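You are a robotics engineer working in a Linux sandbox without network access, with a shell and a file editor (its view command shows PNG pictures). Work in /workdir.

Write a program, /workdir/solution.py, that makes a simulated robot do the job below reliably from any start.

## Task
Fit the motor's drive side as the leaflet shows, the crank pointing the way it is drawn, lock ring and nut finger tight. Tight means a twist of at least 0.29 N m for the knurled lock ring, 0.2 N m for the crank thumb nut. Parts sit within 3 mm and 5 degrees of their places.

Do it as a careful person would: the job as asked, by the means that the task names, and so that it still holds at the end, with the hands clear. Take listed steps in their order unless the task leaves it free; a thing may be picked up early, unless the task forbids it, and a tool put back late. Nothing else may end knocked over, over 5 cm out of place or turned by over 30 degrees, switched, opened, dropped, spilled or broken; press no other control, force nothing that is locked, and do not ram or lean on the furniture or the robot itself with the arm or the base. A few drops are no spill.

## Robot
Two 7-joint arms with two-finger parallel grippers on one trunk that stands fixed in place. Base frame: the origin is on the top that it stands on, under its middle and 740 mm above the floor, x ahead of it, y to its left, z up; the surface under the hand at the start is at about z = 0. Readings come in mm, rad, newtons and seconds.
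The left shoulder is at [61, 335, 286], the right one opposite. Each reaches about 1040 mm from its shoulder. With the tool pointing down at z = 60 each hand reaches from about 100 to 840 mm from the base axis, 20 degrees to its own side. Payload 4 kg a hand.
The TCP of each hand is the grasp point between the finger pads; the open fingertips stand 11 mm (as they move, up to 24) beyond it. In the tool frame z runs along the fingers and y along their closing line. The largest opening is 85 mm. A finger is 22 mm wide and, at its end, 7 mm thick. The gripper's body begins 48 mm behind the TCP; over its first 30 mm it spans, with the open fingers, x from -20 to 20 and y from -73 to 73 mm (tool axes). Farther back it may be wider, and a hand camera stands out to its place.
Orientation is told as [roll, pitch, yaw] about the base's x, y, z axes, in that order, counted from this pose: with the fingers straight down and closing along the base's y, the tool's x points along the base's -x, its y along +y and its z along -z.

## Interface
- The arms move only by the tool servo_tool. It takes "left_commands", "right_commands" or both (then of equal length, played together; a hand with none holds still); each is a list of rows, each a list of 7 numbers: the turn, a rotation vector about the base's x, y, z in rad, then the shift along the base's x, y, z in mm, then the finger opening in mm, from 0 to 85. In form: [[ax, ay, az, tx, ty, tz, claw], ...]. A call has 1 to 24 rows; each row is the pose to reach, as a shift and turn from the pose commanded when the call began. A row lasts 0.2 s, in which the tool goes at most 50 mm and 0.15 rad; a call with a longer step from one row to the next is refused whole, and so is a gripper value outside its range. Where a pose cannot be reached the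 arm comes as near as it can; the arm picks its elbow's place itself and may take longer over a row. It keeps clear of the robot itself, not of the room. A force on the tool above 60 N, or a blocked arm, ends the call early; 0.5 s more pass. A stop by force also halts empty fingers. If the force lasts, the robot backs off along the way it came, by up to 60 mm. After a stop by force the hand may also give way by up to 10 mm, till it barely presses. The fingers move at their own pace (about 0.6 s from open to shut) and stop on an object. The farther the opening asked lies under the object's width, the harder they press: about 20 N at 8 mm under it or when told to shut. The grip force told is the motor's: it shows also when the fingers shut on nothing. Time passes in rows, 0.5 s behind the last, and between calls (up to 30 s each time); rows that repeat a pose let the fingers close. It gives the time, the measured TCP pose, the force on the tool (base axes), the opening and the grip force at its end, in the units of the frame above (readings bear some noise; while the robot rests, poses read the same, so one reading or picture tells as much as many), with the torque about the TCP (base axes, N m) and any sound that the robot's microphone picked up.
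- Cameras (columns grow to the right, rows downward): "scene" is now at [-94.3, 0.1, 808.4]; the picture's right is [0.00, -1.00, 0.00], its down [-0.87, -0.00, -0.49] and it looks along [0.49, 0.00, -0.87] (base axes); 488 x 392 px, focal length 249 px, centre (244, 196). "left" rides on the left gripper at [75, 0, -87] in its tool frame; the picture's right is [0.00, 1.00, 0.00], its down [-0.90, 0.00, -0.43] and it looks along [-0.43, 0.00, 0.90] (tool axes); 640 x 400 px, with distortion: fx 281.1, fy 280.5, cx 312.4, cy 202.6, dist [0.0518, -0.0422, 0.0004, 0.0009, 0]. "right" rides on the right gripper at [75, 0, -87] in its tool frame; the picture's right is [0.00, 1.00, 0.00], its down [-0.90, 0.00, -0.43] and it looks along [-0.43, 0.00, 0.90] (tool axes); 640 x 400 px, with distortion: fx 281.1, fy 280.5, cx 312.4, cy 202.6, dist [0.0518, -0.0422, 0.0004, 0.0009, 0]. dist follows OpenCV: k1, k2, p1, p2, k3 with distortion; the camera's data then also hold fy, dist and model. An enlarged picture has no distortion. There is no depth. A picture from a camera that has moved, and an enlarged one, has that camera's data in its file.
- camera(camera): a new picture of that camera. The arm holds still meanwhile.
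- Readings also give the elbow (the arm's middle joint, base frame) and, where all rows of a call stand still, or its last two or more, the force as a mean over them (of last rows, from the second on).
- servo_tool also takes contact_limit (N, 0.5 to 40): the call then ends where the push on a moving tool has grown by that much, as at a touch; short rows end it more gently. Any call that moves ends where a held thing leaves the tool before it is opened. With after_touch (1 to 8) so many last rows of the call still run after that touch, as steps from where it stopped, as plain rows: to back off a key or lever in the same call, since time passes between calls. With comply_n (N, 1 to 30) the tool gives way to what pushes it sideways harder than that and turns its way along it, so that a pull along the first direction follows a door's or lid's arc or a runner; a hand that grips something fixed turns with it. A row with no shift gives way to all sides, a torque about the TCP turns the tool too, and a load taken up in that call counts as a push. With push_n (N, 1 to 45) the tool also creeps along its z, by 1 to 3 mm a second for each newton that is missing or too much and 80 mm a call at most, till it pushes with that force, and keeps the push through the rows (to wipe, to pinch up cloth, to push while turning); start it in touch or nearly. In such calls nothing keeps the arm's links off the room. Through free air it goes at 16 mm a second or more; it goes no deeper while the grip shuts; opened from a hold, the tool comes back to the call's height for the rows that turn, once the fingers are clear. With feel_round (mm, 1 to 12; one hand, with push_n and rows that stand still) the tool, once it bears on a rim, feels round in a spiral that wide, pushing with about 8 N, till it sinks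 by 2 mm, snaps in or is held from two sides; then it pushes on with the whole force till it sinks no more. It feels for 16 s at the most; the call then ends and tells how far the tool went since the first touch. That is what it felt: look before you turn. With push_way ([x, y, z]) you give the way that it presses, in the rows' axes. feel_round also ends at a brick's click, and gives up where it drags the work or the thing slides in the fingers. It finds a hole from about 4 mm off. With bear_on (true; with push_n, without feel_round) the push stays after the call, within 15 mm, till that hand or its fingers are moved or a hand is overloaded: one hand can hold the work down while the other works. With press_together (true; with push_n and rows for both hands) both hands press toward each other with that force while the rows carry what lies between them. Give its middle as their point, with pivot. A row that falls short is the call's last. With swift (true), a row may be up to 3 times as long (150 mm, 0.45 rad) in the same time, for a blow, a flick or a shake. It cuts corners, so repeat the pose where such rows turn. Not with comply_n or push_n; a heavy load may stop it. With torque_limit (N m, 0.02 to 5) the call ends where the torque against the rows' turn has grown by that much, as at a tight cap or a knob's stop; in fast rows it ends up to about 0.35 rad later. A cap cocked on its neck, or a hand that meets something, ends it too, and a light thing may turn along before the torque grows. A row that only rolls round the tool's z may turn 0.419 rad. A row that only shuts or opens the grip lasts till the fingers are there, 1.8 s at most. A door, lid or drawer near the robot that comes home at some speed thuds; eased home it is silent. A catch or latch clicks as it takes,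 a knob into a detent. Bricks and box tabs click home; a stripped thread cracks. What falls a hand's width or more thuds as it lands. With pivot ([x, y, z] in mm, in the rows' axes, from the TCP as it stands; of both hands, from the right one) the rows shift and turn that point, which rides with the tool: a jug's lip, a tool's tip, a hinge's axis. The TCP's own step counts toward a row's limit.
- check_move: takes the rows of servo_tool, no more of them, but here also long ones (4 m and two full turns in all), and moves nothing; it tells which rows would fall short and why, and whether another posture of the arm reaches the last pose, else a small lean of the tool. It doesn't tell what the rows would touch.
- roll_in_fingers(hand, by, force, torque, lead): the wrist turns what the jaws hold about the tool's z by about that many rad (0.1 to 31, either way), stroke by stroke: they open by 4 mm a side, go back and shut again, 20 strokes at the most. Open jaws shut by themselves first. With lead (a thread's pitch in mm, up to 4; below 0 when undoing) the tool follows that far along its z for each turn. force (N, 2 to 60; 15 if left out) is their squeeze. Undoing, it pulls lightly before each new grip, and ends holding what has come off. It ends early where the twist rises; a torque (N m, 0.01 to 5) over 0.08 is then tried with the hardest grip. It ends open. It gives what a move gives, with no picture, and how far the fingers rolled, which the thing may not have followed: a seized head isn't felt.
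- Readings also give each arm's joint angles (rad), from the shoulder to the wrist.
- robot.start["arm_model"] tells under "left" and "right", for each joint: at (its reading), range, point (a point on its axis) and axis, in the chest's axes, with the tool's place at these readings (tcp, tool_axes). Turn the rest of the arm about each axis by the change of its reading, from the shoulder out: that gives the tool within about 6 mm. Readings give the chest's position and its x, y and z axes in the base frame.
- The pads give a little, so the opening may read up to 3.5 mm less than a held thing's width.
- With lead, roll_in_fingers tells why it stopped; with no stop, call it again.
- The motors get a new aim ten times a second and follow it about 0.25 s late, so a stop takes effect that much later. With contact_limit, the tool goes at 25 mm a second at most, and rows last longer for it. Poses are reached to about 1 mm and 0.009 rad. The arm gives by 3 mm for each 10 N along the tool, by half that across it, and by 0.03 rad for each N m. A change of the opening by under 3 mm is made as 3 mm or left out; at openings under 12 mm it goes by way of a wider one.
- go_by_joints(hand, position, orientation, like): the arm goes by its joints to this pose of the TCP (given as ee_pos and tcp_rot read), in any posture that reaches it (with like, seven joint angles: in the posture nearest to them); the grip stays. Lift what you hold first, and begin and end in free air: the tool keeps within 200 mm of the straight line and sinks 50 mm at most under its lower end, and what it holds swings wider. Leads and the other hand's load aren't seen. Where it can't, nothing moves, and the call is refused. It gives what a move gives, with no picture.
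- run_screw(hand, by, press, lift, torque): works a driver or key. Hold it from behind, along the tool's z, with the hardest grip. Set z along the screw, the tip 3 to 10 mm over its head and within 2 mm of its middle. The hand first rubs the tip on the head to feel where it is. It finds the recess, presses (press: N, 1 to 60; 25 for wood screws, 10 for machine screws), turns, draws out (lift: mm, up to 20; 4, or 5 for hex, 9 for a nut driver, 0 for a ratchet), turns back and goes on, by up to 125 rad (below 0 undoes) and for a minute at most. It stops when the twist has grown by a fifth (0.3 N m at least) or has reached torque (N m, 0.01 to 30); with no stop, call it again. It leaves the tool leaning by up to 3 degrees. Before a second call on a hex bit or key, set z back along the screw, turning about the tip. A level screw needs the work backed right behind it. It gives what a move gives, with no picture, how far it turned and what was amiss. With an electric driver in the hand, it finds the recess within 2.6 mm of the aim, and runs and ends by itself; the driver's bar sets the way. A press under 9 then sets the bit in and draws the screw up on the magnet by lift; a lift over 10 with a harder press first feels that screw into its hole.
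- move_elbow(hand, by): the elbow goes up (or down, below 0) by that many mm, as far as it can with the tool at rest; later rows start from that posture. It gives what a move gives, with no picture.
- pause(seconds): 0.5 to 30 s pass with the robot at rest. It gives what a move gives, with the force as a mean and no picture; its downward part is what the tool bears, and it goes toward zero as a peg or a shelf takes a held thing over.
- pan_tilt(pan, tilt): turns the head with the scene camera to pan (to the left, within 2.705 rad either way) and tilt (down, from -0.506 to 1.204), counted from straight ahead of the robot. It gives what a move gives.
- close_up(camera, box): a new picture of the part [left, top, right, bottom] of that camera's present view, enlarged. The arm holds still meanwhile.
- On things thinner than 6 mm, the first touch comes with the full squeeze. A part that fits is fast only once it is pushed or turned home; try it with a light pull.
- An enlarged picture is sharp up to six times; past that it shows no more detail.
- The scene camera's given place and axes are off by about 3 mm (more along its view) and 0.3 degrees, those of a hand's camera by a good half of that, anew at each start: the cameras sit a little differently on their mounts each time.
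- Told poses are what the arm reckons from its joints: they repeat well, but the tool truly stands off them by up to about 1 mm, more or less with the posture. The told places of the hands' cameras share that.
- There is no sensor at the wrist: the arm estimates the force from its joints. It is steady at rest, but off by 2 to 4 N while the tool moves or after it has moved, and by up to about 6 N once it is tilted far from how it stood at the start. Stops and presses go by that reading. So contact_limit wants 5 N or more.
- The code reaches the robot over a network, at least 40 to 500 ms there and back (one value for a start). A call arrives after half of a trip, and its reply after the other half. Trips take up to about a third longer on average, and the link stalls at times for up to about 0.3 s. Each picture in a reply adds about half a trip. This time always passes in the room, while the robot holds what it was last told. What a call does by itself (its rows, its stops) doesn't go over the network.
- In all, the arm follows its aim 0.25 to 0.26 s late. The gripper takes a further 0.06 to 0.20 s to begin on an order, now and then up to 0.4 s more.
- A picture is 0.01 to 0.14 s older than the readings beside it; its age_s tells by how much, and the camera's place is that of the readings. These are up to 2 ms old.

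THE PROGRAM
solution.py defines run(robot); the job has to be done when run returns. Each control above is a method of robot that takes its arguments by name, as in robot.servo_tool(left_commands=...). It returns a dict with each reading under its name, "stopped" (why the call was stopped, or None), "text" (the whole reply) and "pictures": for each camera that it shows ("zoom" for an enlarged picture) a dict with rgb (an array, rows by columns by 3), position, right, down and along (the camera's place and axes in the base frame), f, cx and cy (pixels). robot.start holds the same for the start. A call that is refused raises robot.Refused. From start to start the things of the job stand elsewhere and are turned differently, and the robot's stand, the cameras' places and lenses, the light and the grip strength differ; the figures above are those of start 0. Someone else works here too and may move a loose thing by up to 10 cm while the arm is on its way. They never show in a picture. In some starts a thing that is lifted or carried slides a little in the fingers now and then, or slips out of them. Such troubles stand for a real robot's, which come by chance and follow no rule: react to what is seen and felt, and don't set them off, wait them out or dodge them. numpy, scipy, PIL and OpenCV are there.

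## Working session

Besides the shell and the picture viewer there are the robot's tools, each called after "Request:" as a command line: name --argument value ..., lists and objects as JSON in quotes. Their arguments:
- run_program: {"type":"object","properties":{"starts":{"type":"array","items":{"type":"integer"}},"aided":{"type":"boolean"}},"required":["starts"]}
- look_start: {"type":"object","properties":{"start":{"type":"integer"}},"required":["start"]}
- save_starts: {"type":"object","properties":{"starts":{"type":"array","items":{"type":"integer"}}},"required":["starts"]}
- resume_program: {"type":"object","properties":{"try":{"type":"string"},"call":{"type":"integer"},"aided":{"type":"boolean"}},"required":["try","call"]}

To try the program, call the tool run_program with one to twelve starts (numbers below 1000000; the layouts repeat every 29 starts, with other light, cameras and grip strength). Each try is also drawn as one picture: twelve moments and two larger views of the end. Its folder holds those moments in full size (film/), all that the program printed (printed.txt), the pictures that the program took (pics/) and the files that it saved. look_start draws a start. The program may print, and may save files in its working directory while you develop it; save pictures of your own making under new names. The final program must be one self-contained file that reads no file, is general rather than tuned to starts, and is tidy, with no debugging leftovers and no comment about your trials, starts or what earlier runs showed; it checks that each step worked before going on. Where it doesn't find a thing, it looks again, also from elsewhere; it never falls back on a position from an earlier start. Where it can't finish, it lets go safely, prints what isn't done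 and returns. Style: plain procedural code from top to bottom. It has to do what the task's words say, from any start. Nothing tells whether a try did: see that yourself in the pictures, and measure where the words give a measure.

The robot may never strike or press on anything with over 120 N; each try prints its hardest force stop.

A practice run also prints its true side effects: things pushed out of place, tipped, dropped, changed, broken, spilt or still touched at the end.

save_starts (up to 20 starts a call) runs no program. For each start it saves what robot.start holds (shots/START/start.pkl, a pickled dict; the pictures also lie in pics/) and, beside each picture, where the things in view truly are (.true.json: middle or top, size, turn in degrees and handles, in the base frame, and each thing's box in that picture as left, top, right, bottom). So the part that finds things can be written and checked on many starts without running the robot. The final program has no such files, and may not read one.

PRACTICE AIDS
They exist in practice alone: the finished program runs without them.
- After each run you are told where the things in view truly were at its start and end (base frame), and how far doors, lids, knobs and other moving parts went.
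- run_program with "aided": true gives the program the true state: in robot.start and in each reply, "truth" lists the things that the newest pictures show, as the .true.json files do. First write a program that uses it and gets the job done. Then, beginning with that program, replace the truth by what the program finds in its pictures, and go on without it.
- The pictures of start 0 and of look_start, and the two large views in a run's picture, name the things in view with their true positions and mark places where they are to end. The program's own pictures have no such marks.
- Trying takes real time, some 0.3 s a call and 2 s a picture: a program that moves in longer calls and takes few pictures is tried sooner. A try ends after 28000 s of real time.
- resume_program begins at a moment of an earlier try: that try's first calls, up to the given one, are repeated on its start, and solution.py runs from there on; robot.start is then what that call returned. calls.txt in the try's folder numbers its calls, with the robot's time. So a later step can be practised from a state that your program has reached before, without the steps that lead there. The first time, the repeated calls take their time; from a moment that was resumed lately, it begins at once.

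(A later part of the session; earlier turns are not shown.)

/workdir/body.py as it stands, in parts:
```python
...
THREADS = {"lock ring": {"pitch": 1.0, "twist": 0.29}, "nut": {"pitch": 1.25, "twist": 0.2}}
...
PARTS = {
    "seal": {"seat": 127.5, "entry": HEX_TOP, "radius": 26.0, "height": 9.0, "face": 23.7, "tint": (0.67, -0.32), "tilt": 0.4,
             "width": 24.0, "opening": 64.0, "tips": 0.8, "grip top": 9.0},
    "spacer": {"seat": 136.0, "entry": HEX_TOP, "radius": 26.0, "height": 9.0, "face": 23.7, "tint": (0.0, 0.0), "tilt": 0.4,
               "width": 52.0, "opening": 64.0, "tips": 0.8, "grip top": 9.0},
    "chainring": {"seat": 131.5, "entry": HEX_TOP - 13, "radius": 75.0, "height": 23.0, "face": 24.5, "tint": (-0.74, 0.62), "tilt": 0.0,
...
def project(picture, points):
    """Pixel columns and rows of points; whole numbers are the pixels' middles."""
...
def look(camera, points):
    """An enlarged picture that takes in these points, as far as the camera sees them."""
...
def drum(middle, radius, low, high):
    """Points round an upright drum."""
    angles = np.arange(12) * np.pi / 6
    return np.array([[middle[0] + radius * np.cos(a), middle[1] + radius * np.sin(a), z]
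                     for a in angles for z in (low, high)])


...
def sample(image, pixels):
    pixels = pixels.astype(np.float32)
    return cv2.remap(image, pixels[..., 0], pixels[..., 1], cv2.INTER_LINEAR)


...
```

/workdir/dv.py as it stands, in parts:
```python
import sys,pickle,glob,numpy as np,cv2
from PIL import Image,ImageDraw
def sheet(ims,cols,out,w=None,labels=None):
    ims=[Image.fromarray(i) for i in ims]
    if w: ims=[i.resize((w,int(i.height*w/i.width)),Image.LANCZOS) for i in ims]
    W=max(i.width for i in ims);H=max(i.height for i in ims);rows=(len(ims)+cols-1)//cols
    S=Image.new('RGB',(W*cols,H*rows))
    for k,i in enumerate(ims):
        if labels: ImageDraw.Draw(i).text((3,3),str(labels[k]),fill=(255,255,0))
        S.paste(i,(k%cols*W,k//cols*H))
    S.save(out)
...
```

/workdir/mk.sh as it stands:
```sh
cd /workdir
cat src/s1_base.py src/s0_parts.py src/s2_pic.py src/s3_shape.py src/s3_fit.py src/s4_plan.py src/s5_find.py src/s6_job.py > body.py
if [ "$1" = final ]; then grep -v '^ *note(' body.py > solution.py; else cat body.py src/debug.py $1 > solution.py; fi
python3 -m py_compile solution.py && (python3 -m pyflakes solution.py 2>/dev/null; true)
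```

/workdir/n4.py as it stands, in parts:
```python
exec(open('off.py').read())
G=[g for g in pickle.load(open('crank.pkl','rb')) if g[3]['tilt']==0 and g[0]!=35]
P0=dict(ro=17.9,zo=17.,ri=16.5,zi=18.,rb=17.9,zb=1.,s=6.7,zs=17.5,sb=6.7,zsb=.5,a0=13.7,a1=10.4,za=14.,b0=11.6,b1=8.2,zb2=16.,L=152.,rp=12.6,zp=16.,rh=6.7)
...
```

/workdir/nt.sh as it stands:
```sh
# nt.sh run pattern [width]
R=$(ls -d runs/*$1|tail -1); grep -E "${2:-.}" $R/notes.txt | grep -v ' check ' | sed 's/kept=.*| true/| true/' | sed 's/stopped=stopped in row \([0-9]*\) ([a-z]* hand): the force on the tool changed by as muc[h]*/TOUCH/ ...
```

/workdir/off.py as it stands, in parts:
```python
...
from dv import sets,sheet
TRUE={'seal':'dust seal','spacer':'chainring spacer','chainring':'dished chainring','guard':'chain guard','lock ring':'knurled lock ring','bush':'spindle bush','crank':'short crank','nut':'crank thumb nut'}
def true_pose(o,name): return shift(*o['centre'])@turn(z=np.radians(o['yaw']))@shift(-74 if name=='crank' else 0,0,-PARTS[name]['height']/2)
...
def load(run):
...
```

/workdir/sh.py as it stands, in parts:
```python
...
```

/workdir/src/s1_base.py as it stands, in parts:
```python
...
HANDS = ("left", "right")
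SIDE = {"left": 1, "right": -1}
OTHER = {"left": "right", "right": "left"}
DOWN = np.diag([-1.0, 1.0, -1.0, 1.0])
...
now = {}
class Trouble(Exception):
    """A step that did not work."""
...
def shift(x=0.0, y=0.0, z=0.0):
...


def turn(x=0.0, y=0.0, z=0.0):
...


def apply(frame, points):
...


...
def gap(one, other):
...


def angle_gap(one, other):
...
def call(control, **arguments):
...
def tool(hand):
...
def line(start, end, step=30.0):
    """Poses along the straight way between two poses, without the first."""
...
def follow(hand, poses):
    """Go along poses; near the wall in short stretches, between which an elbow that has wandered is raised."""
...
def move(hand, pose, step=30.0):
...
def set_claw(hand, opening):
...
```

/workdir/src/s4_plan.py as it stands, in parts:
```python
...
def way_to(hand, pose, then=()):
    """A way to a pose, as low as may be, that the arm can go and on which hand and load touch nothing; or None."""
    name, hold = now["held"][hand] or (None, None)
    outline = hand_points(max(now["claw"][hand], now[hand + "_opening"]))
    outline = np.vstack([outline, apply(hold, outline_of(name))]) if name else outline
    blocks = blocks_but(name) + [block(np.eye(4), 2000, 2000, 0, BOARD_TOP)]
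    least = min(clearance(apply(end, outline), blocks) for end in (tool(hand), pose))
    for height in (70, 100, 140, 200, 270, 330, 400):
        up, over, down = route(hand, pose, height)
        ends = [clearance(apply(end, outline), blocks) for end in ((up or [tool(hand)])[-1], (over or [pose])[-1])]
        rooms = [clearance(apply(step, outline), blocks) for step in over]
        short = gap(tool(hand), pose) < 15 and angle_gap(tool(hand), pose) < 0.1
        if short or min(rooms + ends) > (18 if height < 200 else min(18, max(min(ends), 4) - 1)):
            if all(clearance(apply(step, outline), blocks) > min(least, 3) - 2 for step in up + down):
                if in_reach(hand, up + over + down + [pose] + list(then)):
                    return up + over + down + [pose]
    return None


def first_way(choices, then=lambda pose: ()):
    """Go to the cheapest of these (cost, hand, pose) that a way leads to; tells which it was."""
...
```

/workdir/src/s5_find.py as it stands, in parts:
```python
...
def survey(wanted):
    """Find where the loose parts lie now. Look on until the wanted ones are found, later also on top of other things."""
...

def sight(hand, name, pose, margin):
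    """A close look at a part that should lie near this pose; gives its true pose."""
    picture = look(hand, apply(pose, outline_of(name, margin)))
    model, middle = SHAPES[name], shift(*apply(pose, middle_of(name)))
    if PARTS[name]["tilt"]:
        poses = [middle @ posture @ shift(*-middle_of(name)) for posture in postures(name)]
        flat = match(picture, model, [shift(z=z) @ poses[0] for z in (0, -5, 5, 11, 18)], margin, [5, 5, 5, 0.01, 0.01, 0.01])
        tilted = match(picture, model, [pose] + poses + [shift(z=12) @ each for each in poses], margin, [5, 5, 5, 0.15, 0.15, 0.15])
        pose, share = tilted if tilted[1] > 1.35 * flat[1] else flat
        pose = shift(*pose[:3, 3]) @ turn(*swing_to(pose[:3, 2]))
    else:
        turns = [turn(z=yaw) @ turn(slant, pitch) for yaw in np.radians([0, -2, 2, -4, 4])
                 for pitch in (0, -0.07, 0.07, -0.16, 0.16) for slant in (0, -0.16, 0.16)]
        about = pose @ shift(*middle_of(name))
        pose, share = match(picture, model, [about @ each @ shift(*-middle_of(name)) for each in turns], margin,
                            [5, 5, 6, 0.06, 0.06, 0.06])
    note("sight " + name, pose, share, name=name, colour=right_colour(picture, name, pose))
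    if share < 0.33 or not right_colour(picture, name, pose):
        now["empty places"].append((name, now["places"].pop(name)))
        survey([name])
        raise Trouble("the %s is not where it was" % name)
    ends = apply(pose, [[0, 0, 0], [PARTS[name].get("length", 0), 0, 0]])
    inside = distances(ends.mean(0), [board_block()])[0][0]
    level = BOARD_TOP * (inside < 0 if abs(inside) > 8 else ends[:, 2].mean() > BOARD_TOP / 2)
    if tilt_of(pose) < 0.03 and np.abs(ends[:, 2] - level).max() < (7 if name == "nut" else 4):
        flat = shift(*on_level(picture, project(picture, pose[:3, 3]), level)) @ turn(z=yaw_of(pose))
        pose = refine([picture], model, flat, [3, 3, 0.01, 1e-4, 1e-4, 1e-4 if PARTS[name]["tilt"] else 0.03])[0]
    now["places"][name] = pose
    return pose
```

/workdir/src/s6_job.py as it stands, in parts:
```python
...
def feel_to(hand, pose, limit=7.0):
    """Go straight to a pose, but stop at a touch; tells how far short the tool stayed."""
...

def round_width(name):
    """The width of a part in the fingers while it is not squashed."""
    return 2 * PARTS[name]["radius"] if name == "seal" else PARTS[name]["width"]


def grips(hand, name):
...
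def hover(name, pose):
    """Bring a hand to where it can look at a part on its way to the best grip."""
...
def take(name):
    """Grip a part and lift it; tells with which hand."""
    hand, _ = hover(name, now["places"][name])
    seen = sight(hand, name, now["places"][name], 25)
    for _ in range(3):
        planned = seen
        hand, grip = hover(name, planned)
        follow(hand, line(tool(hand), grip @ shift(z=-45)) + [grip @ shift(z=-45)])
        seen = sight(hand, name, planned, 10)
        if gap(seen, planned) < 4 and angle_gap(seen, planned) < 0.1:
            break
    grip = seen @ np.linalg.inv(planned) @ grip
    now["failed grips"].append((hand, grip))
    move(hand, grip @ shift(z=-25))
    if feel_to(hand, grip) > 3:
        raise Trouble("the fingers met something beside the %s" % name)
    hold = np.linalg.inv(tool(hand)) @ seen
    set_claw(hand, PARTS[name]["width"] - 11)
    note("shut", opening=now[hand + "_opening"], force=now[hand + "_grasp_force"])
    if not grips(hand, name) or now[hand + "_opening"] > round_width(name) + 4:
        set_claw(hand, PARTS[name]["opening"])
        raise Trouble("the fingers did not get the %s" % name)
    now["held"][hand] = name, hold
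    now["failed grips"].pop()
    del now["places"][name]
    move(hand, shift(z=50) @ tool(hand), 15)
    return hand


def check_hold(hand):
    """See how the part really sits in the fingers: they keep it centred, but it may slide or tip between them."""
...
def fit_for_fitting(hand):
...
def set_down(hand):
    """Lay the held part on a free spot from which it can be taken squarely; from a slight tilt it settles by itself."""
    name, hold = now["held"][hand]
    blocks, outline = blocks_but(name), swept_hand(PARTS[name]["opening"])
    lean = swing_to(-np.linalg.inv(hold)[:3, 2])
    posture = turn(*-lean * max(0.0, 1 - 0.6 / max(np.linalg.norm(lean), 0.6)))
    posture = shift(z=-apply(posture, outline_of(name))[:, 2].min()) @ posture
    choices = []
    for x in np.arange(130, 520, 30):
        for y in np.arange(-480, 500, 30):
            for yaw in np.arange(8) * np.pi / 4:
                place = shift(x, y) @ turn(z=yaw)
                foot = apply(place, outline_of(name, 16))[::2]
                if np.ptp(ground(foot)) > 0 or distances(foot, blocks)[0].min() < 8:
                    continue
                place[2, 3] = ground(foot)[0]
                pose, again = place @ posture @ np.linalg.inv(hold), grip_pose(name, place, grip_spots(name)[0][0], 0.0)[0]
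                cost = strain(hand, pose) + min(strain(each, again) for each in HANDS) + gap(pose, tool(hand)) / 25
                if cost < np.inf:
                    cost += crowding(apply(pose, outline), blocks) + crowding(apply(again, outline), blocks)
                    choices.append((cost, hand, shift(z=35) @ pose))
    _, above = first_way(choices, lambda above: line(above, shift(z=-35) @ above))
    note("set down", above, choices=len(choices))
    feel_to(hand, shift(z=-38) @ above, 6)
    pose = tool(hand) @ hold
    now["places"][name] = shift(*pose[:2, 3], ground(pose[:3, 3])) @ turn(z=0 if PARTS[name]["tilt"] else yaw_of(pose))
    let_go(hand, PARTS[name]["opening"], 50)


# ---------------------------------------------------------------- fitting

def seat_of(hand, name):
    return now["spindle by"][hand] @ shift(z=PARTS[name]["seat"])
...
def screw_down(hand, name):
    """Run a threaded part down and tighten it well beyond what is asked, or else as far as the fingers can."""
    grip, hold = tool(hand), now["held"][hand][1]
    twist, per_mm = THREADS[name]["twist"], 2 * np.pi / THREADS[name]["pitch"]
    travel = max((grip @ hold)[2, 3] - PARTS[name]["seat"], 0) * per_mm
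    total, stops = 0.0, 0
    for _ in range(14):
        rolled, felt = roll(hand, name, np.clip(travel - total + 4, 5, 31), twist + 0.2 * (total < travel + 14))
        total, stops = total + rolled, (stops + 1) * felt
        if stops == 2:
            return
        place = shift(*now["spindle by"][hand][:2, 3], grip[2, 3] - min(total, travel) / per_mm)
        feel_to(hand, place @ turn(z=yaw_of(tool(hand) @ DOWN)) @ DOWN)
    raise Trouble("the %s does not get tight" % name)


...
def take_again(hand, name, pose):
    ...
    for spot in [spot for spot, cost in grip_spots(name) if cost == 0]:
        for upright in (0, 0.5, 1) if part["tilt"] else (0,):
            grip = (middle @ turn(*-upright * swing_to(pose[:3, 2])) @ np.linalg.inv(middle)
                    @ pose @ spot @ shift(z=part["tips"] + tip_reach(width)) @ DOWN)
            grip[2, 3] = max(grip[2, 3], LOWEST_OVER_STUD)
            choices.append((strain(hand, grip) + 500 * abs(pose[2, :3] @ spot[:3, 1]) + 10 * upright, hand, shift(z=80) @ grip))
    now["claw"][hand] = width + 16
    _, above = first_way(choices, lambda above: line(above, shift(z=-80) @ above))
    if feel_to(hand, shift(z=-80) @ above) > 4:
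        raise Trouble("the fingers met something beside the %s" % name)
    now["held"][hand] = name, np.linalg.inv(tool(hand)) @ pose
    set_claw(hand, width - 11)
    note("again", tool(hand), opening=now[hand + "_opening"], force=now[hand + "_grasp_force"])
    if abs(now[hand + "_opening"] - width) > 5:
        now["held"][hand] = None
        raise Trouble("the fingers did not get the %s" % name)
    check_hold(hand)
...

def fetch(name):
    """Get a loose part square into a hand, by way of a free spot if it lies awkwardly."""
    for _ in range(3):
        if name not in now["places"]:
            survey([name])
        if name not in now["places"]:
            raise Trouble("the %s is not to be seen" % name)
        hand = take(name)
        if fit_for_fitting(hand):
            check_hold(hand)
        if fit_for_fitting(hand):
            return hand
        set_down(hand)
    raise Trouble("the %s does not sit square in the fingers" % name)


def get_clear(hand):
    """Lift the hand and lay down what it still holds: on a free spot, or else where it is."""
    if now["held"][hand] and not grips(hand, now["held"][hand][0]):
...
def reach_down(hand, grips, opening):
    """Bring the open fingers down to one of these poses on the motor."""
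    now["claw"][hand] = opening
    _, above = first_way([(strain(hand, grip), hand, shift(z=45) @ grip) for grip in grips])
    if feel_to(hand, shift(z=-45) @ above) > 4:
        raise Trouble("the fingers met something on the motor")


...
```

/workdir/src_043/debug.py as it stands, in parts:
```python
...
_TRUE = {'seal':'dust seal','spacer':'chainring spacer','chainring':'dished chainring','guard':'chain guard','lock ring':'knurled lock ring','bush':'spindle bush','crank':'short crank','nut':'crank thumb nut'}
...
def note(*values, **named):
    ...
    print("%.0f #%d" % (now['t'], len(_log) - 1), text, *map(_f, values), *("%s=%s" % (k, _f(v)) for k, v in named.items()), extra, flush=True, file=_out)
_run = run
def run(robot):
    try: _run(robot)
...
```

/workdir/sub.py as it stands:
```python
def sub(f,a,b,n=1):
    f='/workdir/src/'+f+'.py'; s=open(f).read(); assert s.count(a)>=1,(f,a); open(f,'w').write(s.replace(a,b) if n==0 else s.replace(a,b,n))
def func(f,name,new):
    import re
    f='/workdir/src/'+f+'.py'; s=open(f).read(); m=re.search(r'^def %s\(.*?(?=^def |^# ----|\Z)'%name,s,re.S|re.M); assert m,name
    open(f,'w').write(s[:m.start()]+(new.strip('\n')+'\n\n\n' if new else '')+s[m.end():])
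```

```bash
cd /workdir; sh nt.sh 044_start9 "crank|set down|feel_to" 200 | tail -32 | grep -v "feel_to short=[01]\.[0-9]* stopped= " | cut -c1-190; python3 sh.py 3 520n 044_start9:45,46,50,51,52,53; for s in 3 6 13 17 20 21 22 23 24 25 26; do echo -n "$s: "; grep -E "on spindle (nut|crank|guard|chainring|lock ring|bush|spacer|seal) .*true" runs/044_start$s/notes.txt | sed -E 's/.*on spindle ([a-z]+).*true \[.*\] (t[0-9]+).*/\1 \2/' | tr '\n' ' '; echo; done
```

```text
454 #42 feel_to short=1.42 TOUCH force=[1.8, -2.3, -1.0] 
476 #45 sight crank [182.7 199.8 5.7] tilt(-1.3 0.3) yaw -94.7 0.52  | true [175.0, 127.0, 18.0] t0 y-95.0 err [ 1.6 -0.7 -1.6]
479 #46 sight crank [182.8 200.0 7.1] tilt(-0.8 0.6) yaw -94.6 0.50  | true [175.0, 127.0, 18.0] t0 y-95.0 err [ 1.9 -0.6 -0.9]
496 #47 on spindle crank None 0.00 home=0.18 
501 #49 survey crank [497.7 -121.5 4.8] tilt(1.2 1.9) yaw -33.9 0.55 count=0  | true [562.0, -163.0, 8.0] t179 y-35.0 err [-2.6  0.1  2.8]
514 #50 sight crank [501.7 -122.3 -1.1] tilt(-0.0 -0.1) yaw -34.5 0.51  | true [562.0, -163.0, 8.0] t179 y-35.0 err [ 0.7 -1.1  0.1]
518 #51 sight crank [501.7 -122.0 -1.5] tilt(-0.7 0.1) yaw -34.6 0.48  | true [562.0, -163.0, 8.0] t179 y-35.0 err [ 0.6 -0.9 -0.1]
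524 #52 hold crank [501.8 -121.9 48.7] tilt(-0.1 -0.3) yaw -34.6 0.40 | true [562.0, -163.0, 59.0] t179 y-35.0 err [ 0.7 -0.9 -0.9]
530 #53 hold crank [306.1 64.6 228.9] tilt(0.5 0.1) yaw -89.8 0.44 | true [306.0, -8.0, 237.0] t179 y-90.0 err [ 0.4 -1.4  0.2]
534 #54 hold crank [306.0 62.1 185.5] tilt(-7.7 0.4) yaw -89.8 0.48 | true [305.0, -9.0, 195.0] t179 y-90.0 err [ 1.3 -1.   9.3]
536 #54 feel_to short=4.75 TOUCH force=[-0.7, -1.5, -0.2] 
536 #55 hold crank [306.1 63.2 187.0] tilt(-0.8 -0.1) yaw -89.9 0.47 | true [305.0, -9.0, 192.0] t176 y-90.0 err [ 1.2 -1.7  5. ]
541 #56 on spindle crank [306.5 64.0 186.2] tilt(2.5 -1.7) yaw -90.0 0.54 home=0.42  | true [305.0, -9.0, 192.0] t176 y-90.0 err [ 1.3 -1.3 -0.1]
568 #60 feel_to short=9.38 TOUCH force=[-0.7, -1.4, -0.5] 
1001 #63 crank turn [305.6 63.8 187.0] tilt(-0.5 0.1) yaw -93.4 0.51  | true [301.0, -9.0, 196.0] t180 y-93.0 err [ 0.2 -1.   0.6]
1039 #64 crank turn [305.7 63.8 186.8] tilt(-0.5 0.0) yaw -90.4 0.52  | true [305.0, -9.0, 196.0] t180 y-90.0 err [ 0.1 -1.1  0.5]
3: seal t0 spacer t0 chainring t0 guard t0 lock t0 bush t0 crank t4 nut t0 
6: seal t0 spacer t0 chainring t0 guard t0 lock t0 bush t0 crank t4 nut t0 
13: seal t0 spacer t0 chainring t0 guard t0 lock t0 bush t0 crank t4 nut t0 
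17: seal t0 spacer t0 chainring t0 guard t0 lock t0 bush t0 crank t4 nut t0 
20: seal t0 spacer t0 chainring t0 guard t0 lock t0 bush t0 crank t4 nut t0 
21: seal t0 spacer t0 chainring t0 guard t0 lock t0 bush t0 crank t4 nut t0 
22: seal t0 spacer t0 chainring t0 guard t0 lock t0 bush t0 crank t4 nut t0 
23: seal t0 spacer t0 chainring t0 guard t0 lock t0 bush t0 crank t4 nut t0 
24: seal t0 spacer t0 chainring t0 guard t0 lock t0 bush t0 crank t4 nut t0 
25: seal t21 seal t0 spacer t0 chainring t0 guard t0 lock t0 bush t0 crank t4 nut t0 
26: seal t0 spacer t0 chainring t0 guard t0 lock t0 bush t0 crank t4 nut t0 
```

View /workdir/pics/a.png

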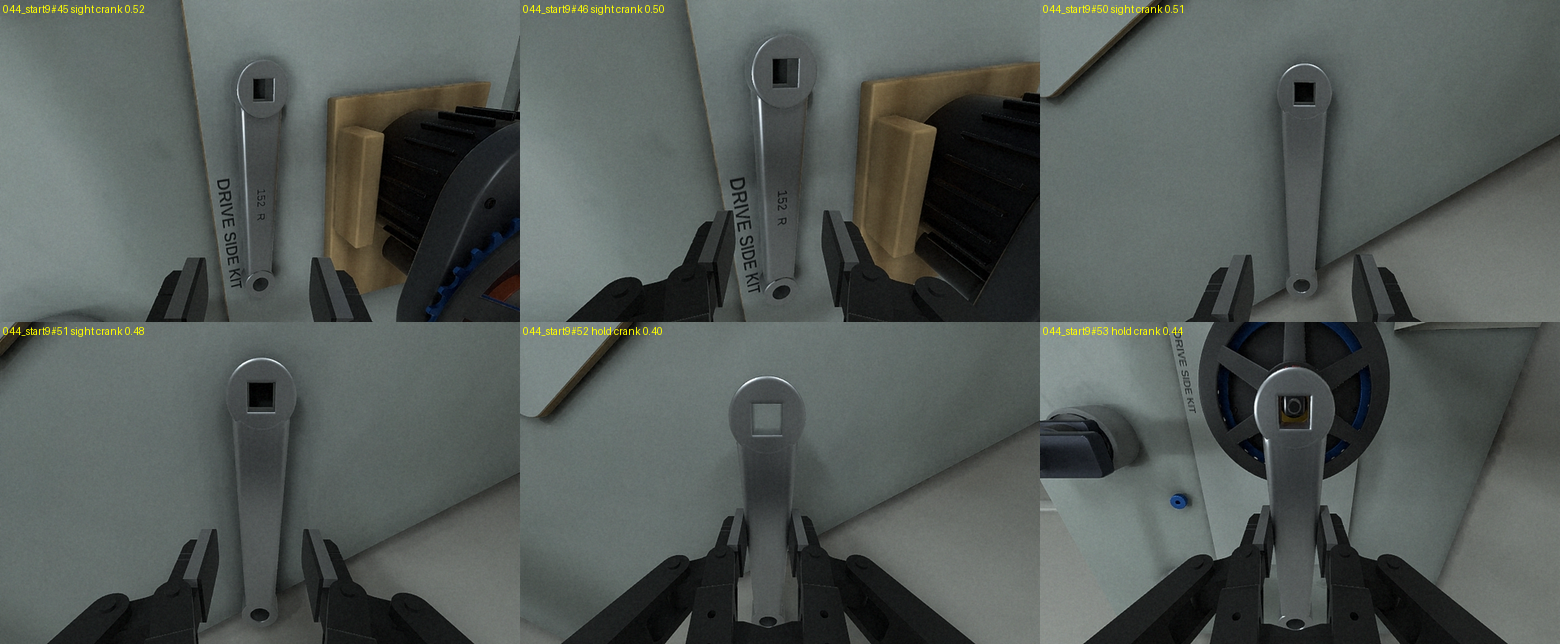

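```bash
cd /workdir; cat > c1.py <<'EOF'
exec(open('off.py').read())
rows=[];lab=[]
S=[]
for r in sorted(glob.glob('runs/04[34]_start*')):
    for k,e in enumerate(load(r)):
        for text,vals,named,name in e['notes']:
            if text=='sight crank' and vals[1]>0.33:
                t=[o['tilt'] for o in e['truth'] if o['name']=='short crank']
                S.append((r[5:],k,e['pic'],vals[0],t))
pickle.dump(S,open('crank.pkl','wb'))
x,y=np.meshgrid(np.arange(30,135,.25),np.arange(-9,9,.25))
for r,k,pic,pose,t in S[::2]:
    im=sample(pic['rgb'],project(pic,apply(pose,np.dstack([x,y,0*x+16])))).copy()
    cv2.putText(im,f"{r}#{k} {t}",(2,10),0,.35,(255,255,0)); rows.append(im)
while len(rows)%3: rows.append(0*rows[0])
cv2.imwrite('pics/a.png',np.vstack([np.hstack(rows[i:i+3]) for i in range(0,len(rows),3)])[...,::-1]); print(len(S))
EOF
python3 c1.py
```

```text
49
```

View /workdir/pics/a.png

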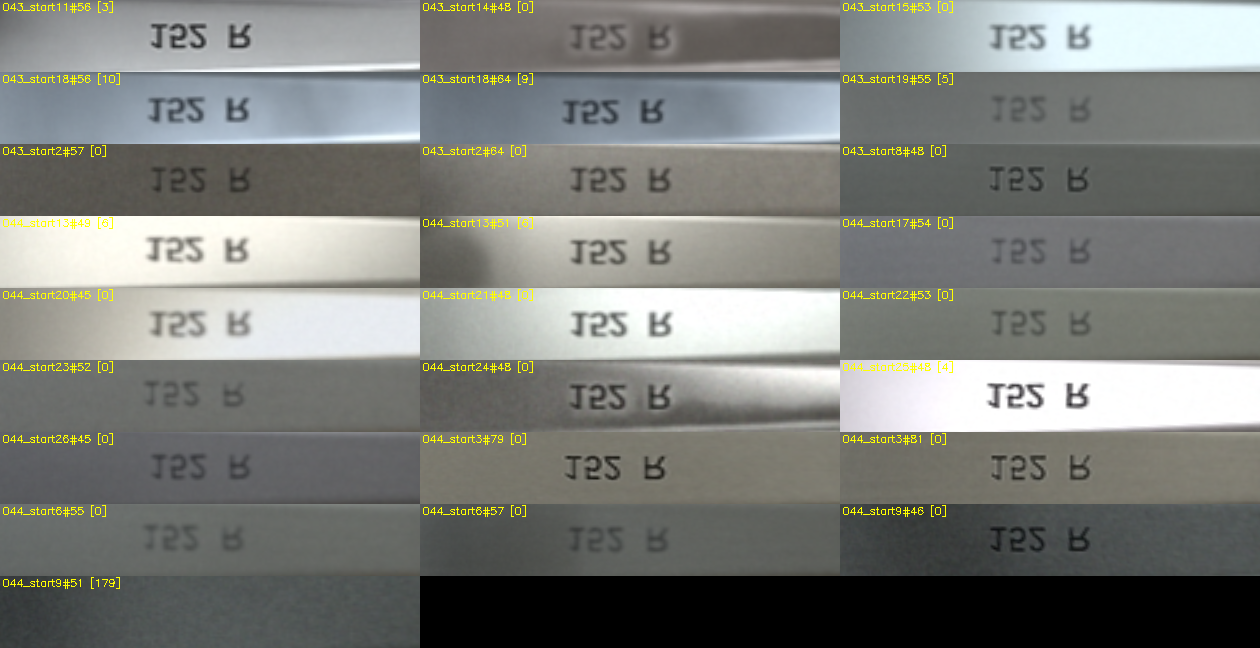

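```bash
cd /workdir; cat > c2.py <<'EOF'
exec(open('off.py').read())
S=pickle.load(open('crank.pkl','rb'))
def measure(picture,pose):
    along, across = np.meshgrid(np.arange(38, 122, 0.25), np.arange(-3, 3.1, 0.5))
    strip = sample(picture["rgb"], project(picture, apply(pose, np.dstack([along, across, np.full_like(along, 16)]))))
    shade = np.log(strip.mean((0, 2)) + 10)[None]
    ripple = np.abs(cv2.GaussianBlur(shade, (0, 0), 2) - cv2.GaussianBlur(shade, (0, 0), 8))[0]
    marked = np.abs(along[0] - 80) < 14
    return np.median(ripple[marked]), np.median(ripple[np.abs(along[0]-80)>18])
for r,k,pic,pose,t in S:
    a,b=measure(pic,pose); print(r[4:],k,t,'%.4f %.4f %.1f'%(a,b,a/(b+.001)),end=' | ')
EOF
python3 c2.py | fold -w 200
```

```text
start11 56 [3] 0.0942 0.0010 46.9 | start11 57 [3] 0.0879 0.0019 30.8 | start14 48 [0] 0.0422 0.0013 18.7 | start14 49 [0] 0.0429 0.0048 7.4 | start15 53 [0] 0.0657 0.0006 41.2 | start15 54 [0] 0.0612
 0.0006 39.2 | start18 56 [10] 0.0757 0.0025 21.9 | start18 57 [10] 0.0693 0.0024 20.1 | start18 64 [9] 0.0648 0.0025 18.8 | start18 65 [9] 0.0700 0.0034 16.1 | start19 55 [5] 0.0306 0.0011 14.7 | sta
rt19 56 [5] 0.0468 0.0014 19.7 | start2 57 [0] 0.0461 0.0026 12.7 | start2 58 [0] 0.0558 0.0023 17.1 | start2 64 [0] 0.0619 0.0023 18.6 | start2 65 [0] 0.0644 0.0036 13.9 | start8 48 [0] 0.0472 0.0012
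 21.5 | start8 49 [0] 0.0523 0.0015 21.1 | start13 49 [6] 0.0635 0.0010 32.3 | start13 50 [6] 0.0853 0.0016 32.5 | start13 51 [6] 0.0724 0.0024 21.1 | start17 50 [0] 0.0381 0.0010 19.1 | start17 54 [0
] 0.0347 0.0013 14.9 | start17 55 [0] 0.0361 0.0013 15.8 | start20 45 [0] 0.0613 0.0007 36.8 | start20 46 [0] 0.0650 0.0013 28.1 | start21 48 [0] 0.0793 0.0013 34.3 | start21 49 [0] 0.0863 0.0020 28.7
 | start22 53 [0] 0.0365 0.0013 15.6 | start22 54 [0] 0.0411 0.0013 17.6 | start23 52 [0] 0.0305 0.0013 13.5 | start23 53 [0] 0.0398 0.0013 16.9 | start24 48 [0] 0.0735 0.0037 15.5 | start24 49 [0] 0.
1072 0.0046 19.0 | start25 48 [4] 0.1010 0.0005 68.7 | start25 49 [4] 0.1205 0.0019 41.2 | start26 45 [0] 0.0386 0.0014 16.1 | start26 46 [0] 0.0451 0.0014 18.4 | start3 79 [0] 0.0758 0.0013 33.1 | st
art3 80 [0] 0.0739 0.0009 39.6 | start3 81 [0] 0.0608 0.0013 26.1 | start3 82 [0] 0.0669 0.0016 25.3 | start6 55 [0] 0.0303 0.0011 14.4 | start6 56 [0] 0.0355 0.0014 14.8 | start6 57 [0] 0.0338 0.0012
 15.3 | start9 45 [0] 0.0549 0.0037 11.8 | start9 46 [0] 0.0649 0.0030 16.2 | start9 50 [179] 0.0019 0.0032 0.4 | start9 51 [179] 0.0036 0.0025 1.0 | 
```

```bash
cd /workdir; cat > ed.py <<'EOF'
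from sub import *
sub('s5_find','def sight(hand, name, pose, margin):','''def lettered(picture, pose):
    """Whether the crank shows the lettering that is on its upper face."""
    along, across = np.meshgrid(np.arange(56, 104, 0.25), np.arange(-3, 3.1, 0.5))
    strip = sample(picture["rgb"], project(picture, apply(pose, np.dstack([along, across, np.full_like(along, 16)]))))
    shade = np.log(strip.mean((0, 2)) + 10)[None]
    return np.median(np.abs(cv2.GaussianBlur(shade, (0, 0), 2) - cv2.GaussianBlur(shade, (0, 0), 8))[0, 40:-40]) > 0.012


def sight(hand, name, pose, margin):''')
sub('s5_find','''    now["places"][name] = pose
    return pose''','''    now["places"][name] = pose
    now["upside down"] = name == "crank" and not lettered(picture, pose)
    return pose''')
sub('s4_plan','''    for height in (70, 100, 140, 200, 270, 330, 400):''','''    for height in (40, 70, 100, 140, 200, 270, 330, 400):''')
sub('s4_plan','''        if short or min(rooms + ends) > (18 if height < 200 else min(18, max(min(ends), 4) - 1)):''','''        sparing = height >= 200 or max(height, tool(hand)[2, 3], pose[2, 3]) < 70
        if short or min(rooms + ends) > (min(18, max(min(ends), 4) - 1) if sparing else 18):''')
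sub('s6_job','''def round_width(name):''','''def arrives(hand, pose):
    """Whether the tool gets to a pose by feel. It tries twice, since the arm's own motion can feel like a touch."""
    return any(feel_to(hand, pose) < 3.5 for _ in range(2))


def round_width(name):''')
sub('s6_job','''    if feel_to(hand, grip) > 3:''','''    if not arrives(hand, grip):''')
sub('s6_job','''    if feel_to(hand, shift(z=-80) @ above) > 4:''','''    if not arrives(hand, shift(z=-80) @ above):''')
sub('s6_job','''    if feel_to(hand, shift(z=-45) @ above) > 4:''','''    if not arrives(hand, shift(z=-45) @ above):''')
sub('s6_job','''    move(hand, shift(z=50) @ tool(hand), 15)
    return hand''','''    move(hand, shift(z=50 if fit_for_fitting(hand) else 20) @ tool(hand), 15)
    return hand''')
sub('s6_job','''+ gap(pose, tool(hand)) / 25
''','''+ gap(pose, tool(hand)) / 6
''')
sub('s6_job','''                    choices.append((cost, hand, shift(z=35) @ pose))
    _, above = first_way(choices, lambda above: line(above, shift(z=-35) @ above))
    note("set down", above, choices=len(choices))
    feel_to(hand, shift(z=-38) @ above, 6)''','''                    choices.append((cost + 10 * angle_gap(pose, tool(hand)), hand, shift(z=20) @ pose))
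    _, above = first_way(choices, lambda above: line(above, shift(z=-20) @ above))
    note("set down", above, choices=len(choices))
    feel_to(hand, shift(z=-23) @ above, 6)''')
sub('s6_job','''# ---------------------------------------------------------------- fitting

''','''def turn_over(giver):
    """Pass the held part to the other hand, which takes it from the opposite side; tells which hand that is."""
    name, hold = now["held"][giver]
    taker, part = OTHER[giver], PARTS[name]
    offer = shift(330, now["spindle"][1, 3] / 2, 350) @ turn(x=-SIDE[giver] * np.pi / 2) @ turn(z=SIDE[giver] * np.pi / 2) @ DOWN
    first_way([(0, giver, offer)])
    beside = shift(np.sign(hold[0, 3] - 66) * 29) if name == "crank" else turn(z=SIDE[taker] * np.pi / 2)
    grip = tool(giver) @ shift(z=2 * hold[2, 3] - part["height"]) @ turn(x=np.pi) @ beside
    now["claw"][taker] = part["opening"] + 4
    way = way_to(taker, grip @ shift(z=-80), [grip])
    if not way:
        raise Trouble("the %s hand cannot take the %s over" % (taker, name))
    follow(taker, way)
    note("offer", tool(giver), tool(taker), grip)
    if grips(giver, name) and arrives(taker, grip):
        set_claw(taker, part["width"] - 11)
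    note("taken", opening=now[taker + "_opening"], force=now[taker + "_grasp_force"])
    leaver = giver if grips(taker, name) else taker
    if leaver == giver:
        now["held"][taker] = name, np.linalg.inv(tool(taker)) @ tool(giver) @ hold @ shift(z=part["height"]) @ turn(x=np.pi)
    set_claw(leaver, part["opening"] + 4)
    now["held"][leaver] = None
    move(leaver, tool(leaver) @ shift(z=-90), 15)
    if leaver == taker:
        raise Trouble("the %s hand did not get the %s" % (taker, name))
    return taker


# ---------------------------------------------------------------- fitting

''')
func('s6_job','fetch','''
def fetch(name):
    """Get a loose part square and right way up into a hand, by way of a free spot if it lies awkwardly."""
    for _ in range(4):
        if name not in now["places"]:
            survey([name])
        if name not in now["places"]:
            raise Trouble("the %s is not to be seen" % name)
        hand = take(name)
        if fit_for_fitting(hand):
            check_hold(hand)
        if fit_for_fitting(hand):
            if not now["upside down"]:
                return hand
            hand = turn_over(hand)
        set_down(hand)
    raise Trouble("the %s does not sit square in the fingers" % name)
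''')
func('s6_job','roll','''
def roll(hand, name, by, twist, force=60):
    """Turn a threaded part in the fingers; tells how far they rolled and whether the wrist felt this twist."""
    reply = call("roll_in_fingers", hand=hand, by=float(by), force=force, torque=twist, lead=THREADS[name]["pitch"])
    note("roll", tool(hand), ask=twist, rolled=reply["fingers rolled"], stopped=reply["stopped"], yaw=_yaw(hand, name))
    now["held"][hand], now["claw"][hand] = None, PARTS[name]["opening"]
    return reply["fingers rolled"], "rose to the torque" in (reply["stopped"] or "")
''')
sub('s6_job','''twist + 0.2 * (total < travel + 14))''','''twist + 0.2 * (total < travel + 14),
                            20 if total < travel - 3 else 60)''')
sub('debug','_run = run\n','''def _yaw(hand, name):
    if not now.get('truth'): return None
    r = now['robot'].camera(camera=hand)
    return [o['yaw'] for o in r.get('truth') or [] if o['name'] == _TRUE[name]]
_run = run
''')
EOF
python3 ed.py && sh mk.sh; cat > t6.py <<'EOF'
WHICH='044_start24'
def test(hand):
    survey(PARTS)
    for name in ('nut','crank'):
        for rnd in range(2):
            try:
                hand=take(name)
                if not fit_for_fitting(hand):
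                    set_down(hand); hand=take(name)
                note('upside down',now['upside down'])
                check_hold(hand)
                hand=turn_over(hand)
                call('camera',camera='scene'); look(hand, apply(tool(hand), drum((0,0),60,0,30)))
                set_down(hand)
            except Trouble as t:
                note('TROUBLE %s'%t)
                for h in HANDS: get_clear(h)
        try:
            hand,_=hover(name,now['places'][name]); sight(hand,name,now['places'][name],25); note('upside down',now['upside down'])
        except Trouble as t: note('TROUBLE %s'%t)
EOF
python3 rs.py t6.py 044_start24; sed -n 18,32p runs/044_start24/calls.txt | tr '\n' ';'
```

```text
18 27.2 s check_move;19 31.8 s servo_tool;20 33.8 s servo_tool;21 33.8 s close_up;22 34.1 s check_move;23 37.4 s servo_tool;24 37.5 s close_up;25 37.6 s close_up;26 49.2 s check_move;27 51.9 s servo_tool;28 51.9 s close_up;29 52.4 s check_move;30 54.6 s servo_tool;31 55.9 s servo_tool;32 56.0 s close_up;
```

Request:
resume_program --try "runs/044_start24" --call 23 --aided true

```text
start 24: the program ran to its end; ended at 154 s after 66 calls; force stops 0; side effects: none; picture: runs/045_start24/film.png
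truly, at the start (base frame, mm): dust seal middle [226.0, 346.0, 10.0], turned -39.0 degrees; chainring spacer middle [267.0, -100.0, 14.0], turned 12.0 degrees; dished chainring middle [415.0, 225.0, 21.0], turned -78.0 degrees; chain guard middle [449.0, -271.0, 20.0], turned -30.0 degrees; spindle bush middle [226.0, -357.0, 5.0], turned 86.0 degrees; short crank middle [149.0, 188.0, 9.0], turned 108.0 degrees; knurled lock ring middle [284.0, -202.0, 15.0], turned -97.0 degrees; crank thumb nut middle [153.0, -138.0, 7.0], turned -98.0 degrees; motor leaflet middle [625.0, 260.0, 133.0], turned -90.0 degrees; cradled motor middle [405.0, -5.0, 113.0], turned -90.0 degrees; drive kit board middle [375.0, -10.0, 5.0], turned -90.0 degrees
truly, at the end (base frame, mm): dust seal middle [226.0, 346.0, 10.0], turned -39.0 degrees; chainring spacer middle [267.0, -100.0, 14.0], turned 12.0 degrees; dished chainring middle [415.0, 225.0, 21.0], turned -78.0 degrees; chain guard middle [449.0, -271.0, 20.0], turned -30.0 degrees; spindle bush middle [226.0, -357.0, 5.0], turned 86.0 degrees; short crank middle [149.0, 188.0, 9.0], turned 108.0 degrees; knurled lock ring middle [284.0, -202.0, 15.0], turned -97.0 degrees; crank thumb nut middle [191.0, 0.0, 7.0], turned -127.0 degrees; motor leaflet middle [625.0, 260.0, 133.0], turned -90.0 degrees; cradled motor middle [405.0, -5.0, 113.0], turned -90.0 degrees
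CRASH ght arm was stopped: stopped in row 17 (right hand): the arm was blocked (upper arm on something outside); the commanded pose is now the measured one

END fitted 0 t 154 real 240 cpu 15
```

```bash
cd /workdir && sh nt.sh 045_start24 "." 200 | tail -60; wc -l src/*.py
```

```text
37 #1 survey bush [225.1 -355.6 2.2] tilt(-1.9 -1.2) yaw -0.0 0.80 count=0  | true [226.0, -357.0, 5.0] t0 y86.0 err [-1.   1.6  1.7]
37 #1 survey crank [171.9 118.6 1.6] tilt(0.3 -1.7) yaw 107.8 0.59 count=0  | true [149.0, 188.0, 9.0] t0 y108.0 err [0.1 1.  1.2]
37 #1 survey spacer [267.4 -98.5 9.1] tilt(2.1 -3.7) yaw 0.0 0.58 count=0  | true [267.0, -100.0, 14.0] t0 y12.0 err [ 0.1  1.3 -0.4]
54 #1 hover left [153.2 -136.9 146.5] tilt(0.0 -0.0) yaw -150.0 best=29.57 lean=0.00 elbow=9.67 
54 #2 sight nut [154.6 -137.5 6.6] tilt(-0.2 -0.4) yaw 0.0 0.60  | true [153.0, -138.0, 7.0] t0 y-98.0 err [1.6 0.5 6.6]
56 #2 hover left [152.5 -138.7 146.5] tilt(0.0 -0.0) yaw -150.0 best=28.58 lean=0.00 elbow=10.52 
58 #3 sight nut [153.5 -137.9 3.0] tilt(-0.1 0.0) yaw -0.0 0.59  | true [153.0, -138.0, 7.0] t0 y-98.0 err [0.5 0.2 3. ]
60 #3 feel_to short=0.40 stopped= force=[0.0, 1.9, -0.7] 
62 #3 shut opening=27.60 force=27.70 
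63 #3 upside down False 
63 #4 hold nut [152.2 -137.9 51.7] tilt(0.5 0.5) yaw 0.0 0.56 | true [153.0, -138.0, 58.0] t3 y-98.0 err [-0.7  0.1  0.7]
74 #4 offer [329.5 -18.1 349.5] tilt(90.0 -0.2) yaw 89.9 [329.4 -134.8 349.5] tilt(89.8 -0.2) yaw -0.1 [329.3 -55.2 349.7] tilt(90.0 -0.2) yaw -0.1 
78 #4 feel_to short=0.59 stopped= force=[-2.0, 3.0, -0.2] 
79 #4 taken opening=27.60 force=28.20 
105 #5 set down [188.1 29.7 45.8] tilt(-0.2 -0.3) yaw -30.0 choices=465 
107 #5 feel_to short=3.88 TOUCH force=[-0.1, 1.1, 1.0] 
117 #5 hover left [189.7 30.5 146.5] tilt(0.0 -0.0) yaw 90.0 best=0.42 lean=0.00 elbow=51.41 
117 #6 sight nut [188.6 28.6 1.6] tilt(0.8 0.7) yaw 0.0 0.40  | true [188.0, 30.0, 7.0] t180 y-172.0 err [ 0.7 -1.5  1.6]
125 #6 hover right [188.6 29.0 146.5] tilt(0.0 0.0) yaw -90.0 best=0.35 lean=0.00 elbow=0.81 
126 #7 sight nut [188.4 31.5 -0.6] tilt(0.1 0.1) yaw -0.0 0.47  | true [188.0, 30.0, 7.0] t180 y-172.0 err [ 0.4  1.5 -0.6]
129 #7 feel_to short=0.47 stopped= force=[-0.1, 1.5, 1.7] 
130 #7 shut opening=27.60 force=28.70 
132 #7 upside down False 
132 #8 hold nut [188.6 30.5 47.2] tilt(-0.6 0.1) yaw 0.0 0.40 | true [189.0, 30.0, 57.0] t180 y-172.0 err [-0.4  0.6 -2.8]
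135 #8 TROUBLE the right arm was stopped: stopped in row 15 (right hand): the arm was blocked (upper arm on something outside); the commanded pose is now the measured one 
142 #8 elbow raised elbow=[330.9, -567.1, 504.0] aside=-283.00 
146 #8 set down [189.6 0.4 49.4] tilt(0.4 0.3) yaw -44.9 choices=484 
148 #8 feel_to short=0.84 stopped= force=[-0.3, 0.3, 0.4] 
Traceback (most recent call last):
  File "solution.py", line 1547, in test
    hand=turn_over(hand)
  File "solution.py", line 1136, in turn_over
    first_way([(0, giver, offer)])
    ~~~~~~~~~^^^^^^^^^^^^^^^^^^^^^
  File "solution.py", line 744, in first_way
    follow(hand, way)
    ~~~~~~^^^^^^^^^^^
  File "solution.py", line 178, in follow
    raise Trouble("the %s arm was stopped: %s" % (hand, stopped))
<run_path>.Trouble: the right arm was stopped: stopped in row 15 (right hand): the arm was blocked (upper arm on something outside); the commanded pose is now the measured one
During handling of the above exception, another exception occurred:
Traceback (most recent call last):
  File "solution.py", line 1518, in run
    try: _run(robot)
         ~~~~^^^^^^^
  File "solution.py", line 1535, in _run
    test(min(HANDS,key=lambda h:np.linalg.norm(tool(h)[:2,3]-now['spindle'][:2,3])))
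    ~~~~^^^^^^^^^^^^^^^^^^^^^^^^^^^^^^^^^^^^^^^^^^^^^^^^^^^^^^^^^^^^^^^^^^^^^^^^^^^^
  File "solution.py", line 1552, in test
    for h in HANDS: get_clear(h)
                    ~~~~~~~~~^^^
  File "solution.py", line 1373, in get_clear
    park(hand)
    ~~~~^^^^^^
  File "solution.py", line 761, in park
    follow(hand, way)
    ~~~~~~^^^^^^^^^^^
  File "solution.py", line 178, in follow
    raise Trouble("the %s arm was stopped: %s" % (hand, stopped))
<run_path>.Trouble: the right arm was stopped: stopped in row 17 (right hand): the arm was blocked (upper arm on something outside); the commanded pose is now the measured one
   37 src/debug.py
   28 src/s0_parts.py
  232 src/s1_base.py
   52 src/s2_pic.py
  168 src/s3_fit.py
   90 src/s3_shape.py
  198 src/s4_plan.py
  224 src/s5_find.py
  494 src/s6_job.py
 1523 total
```

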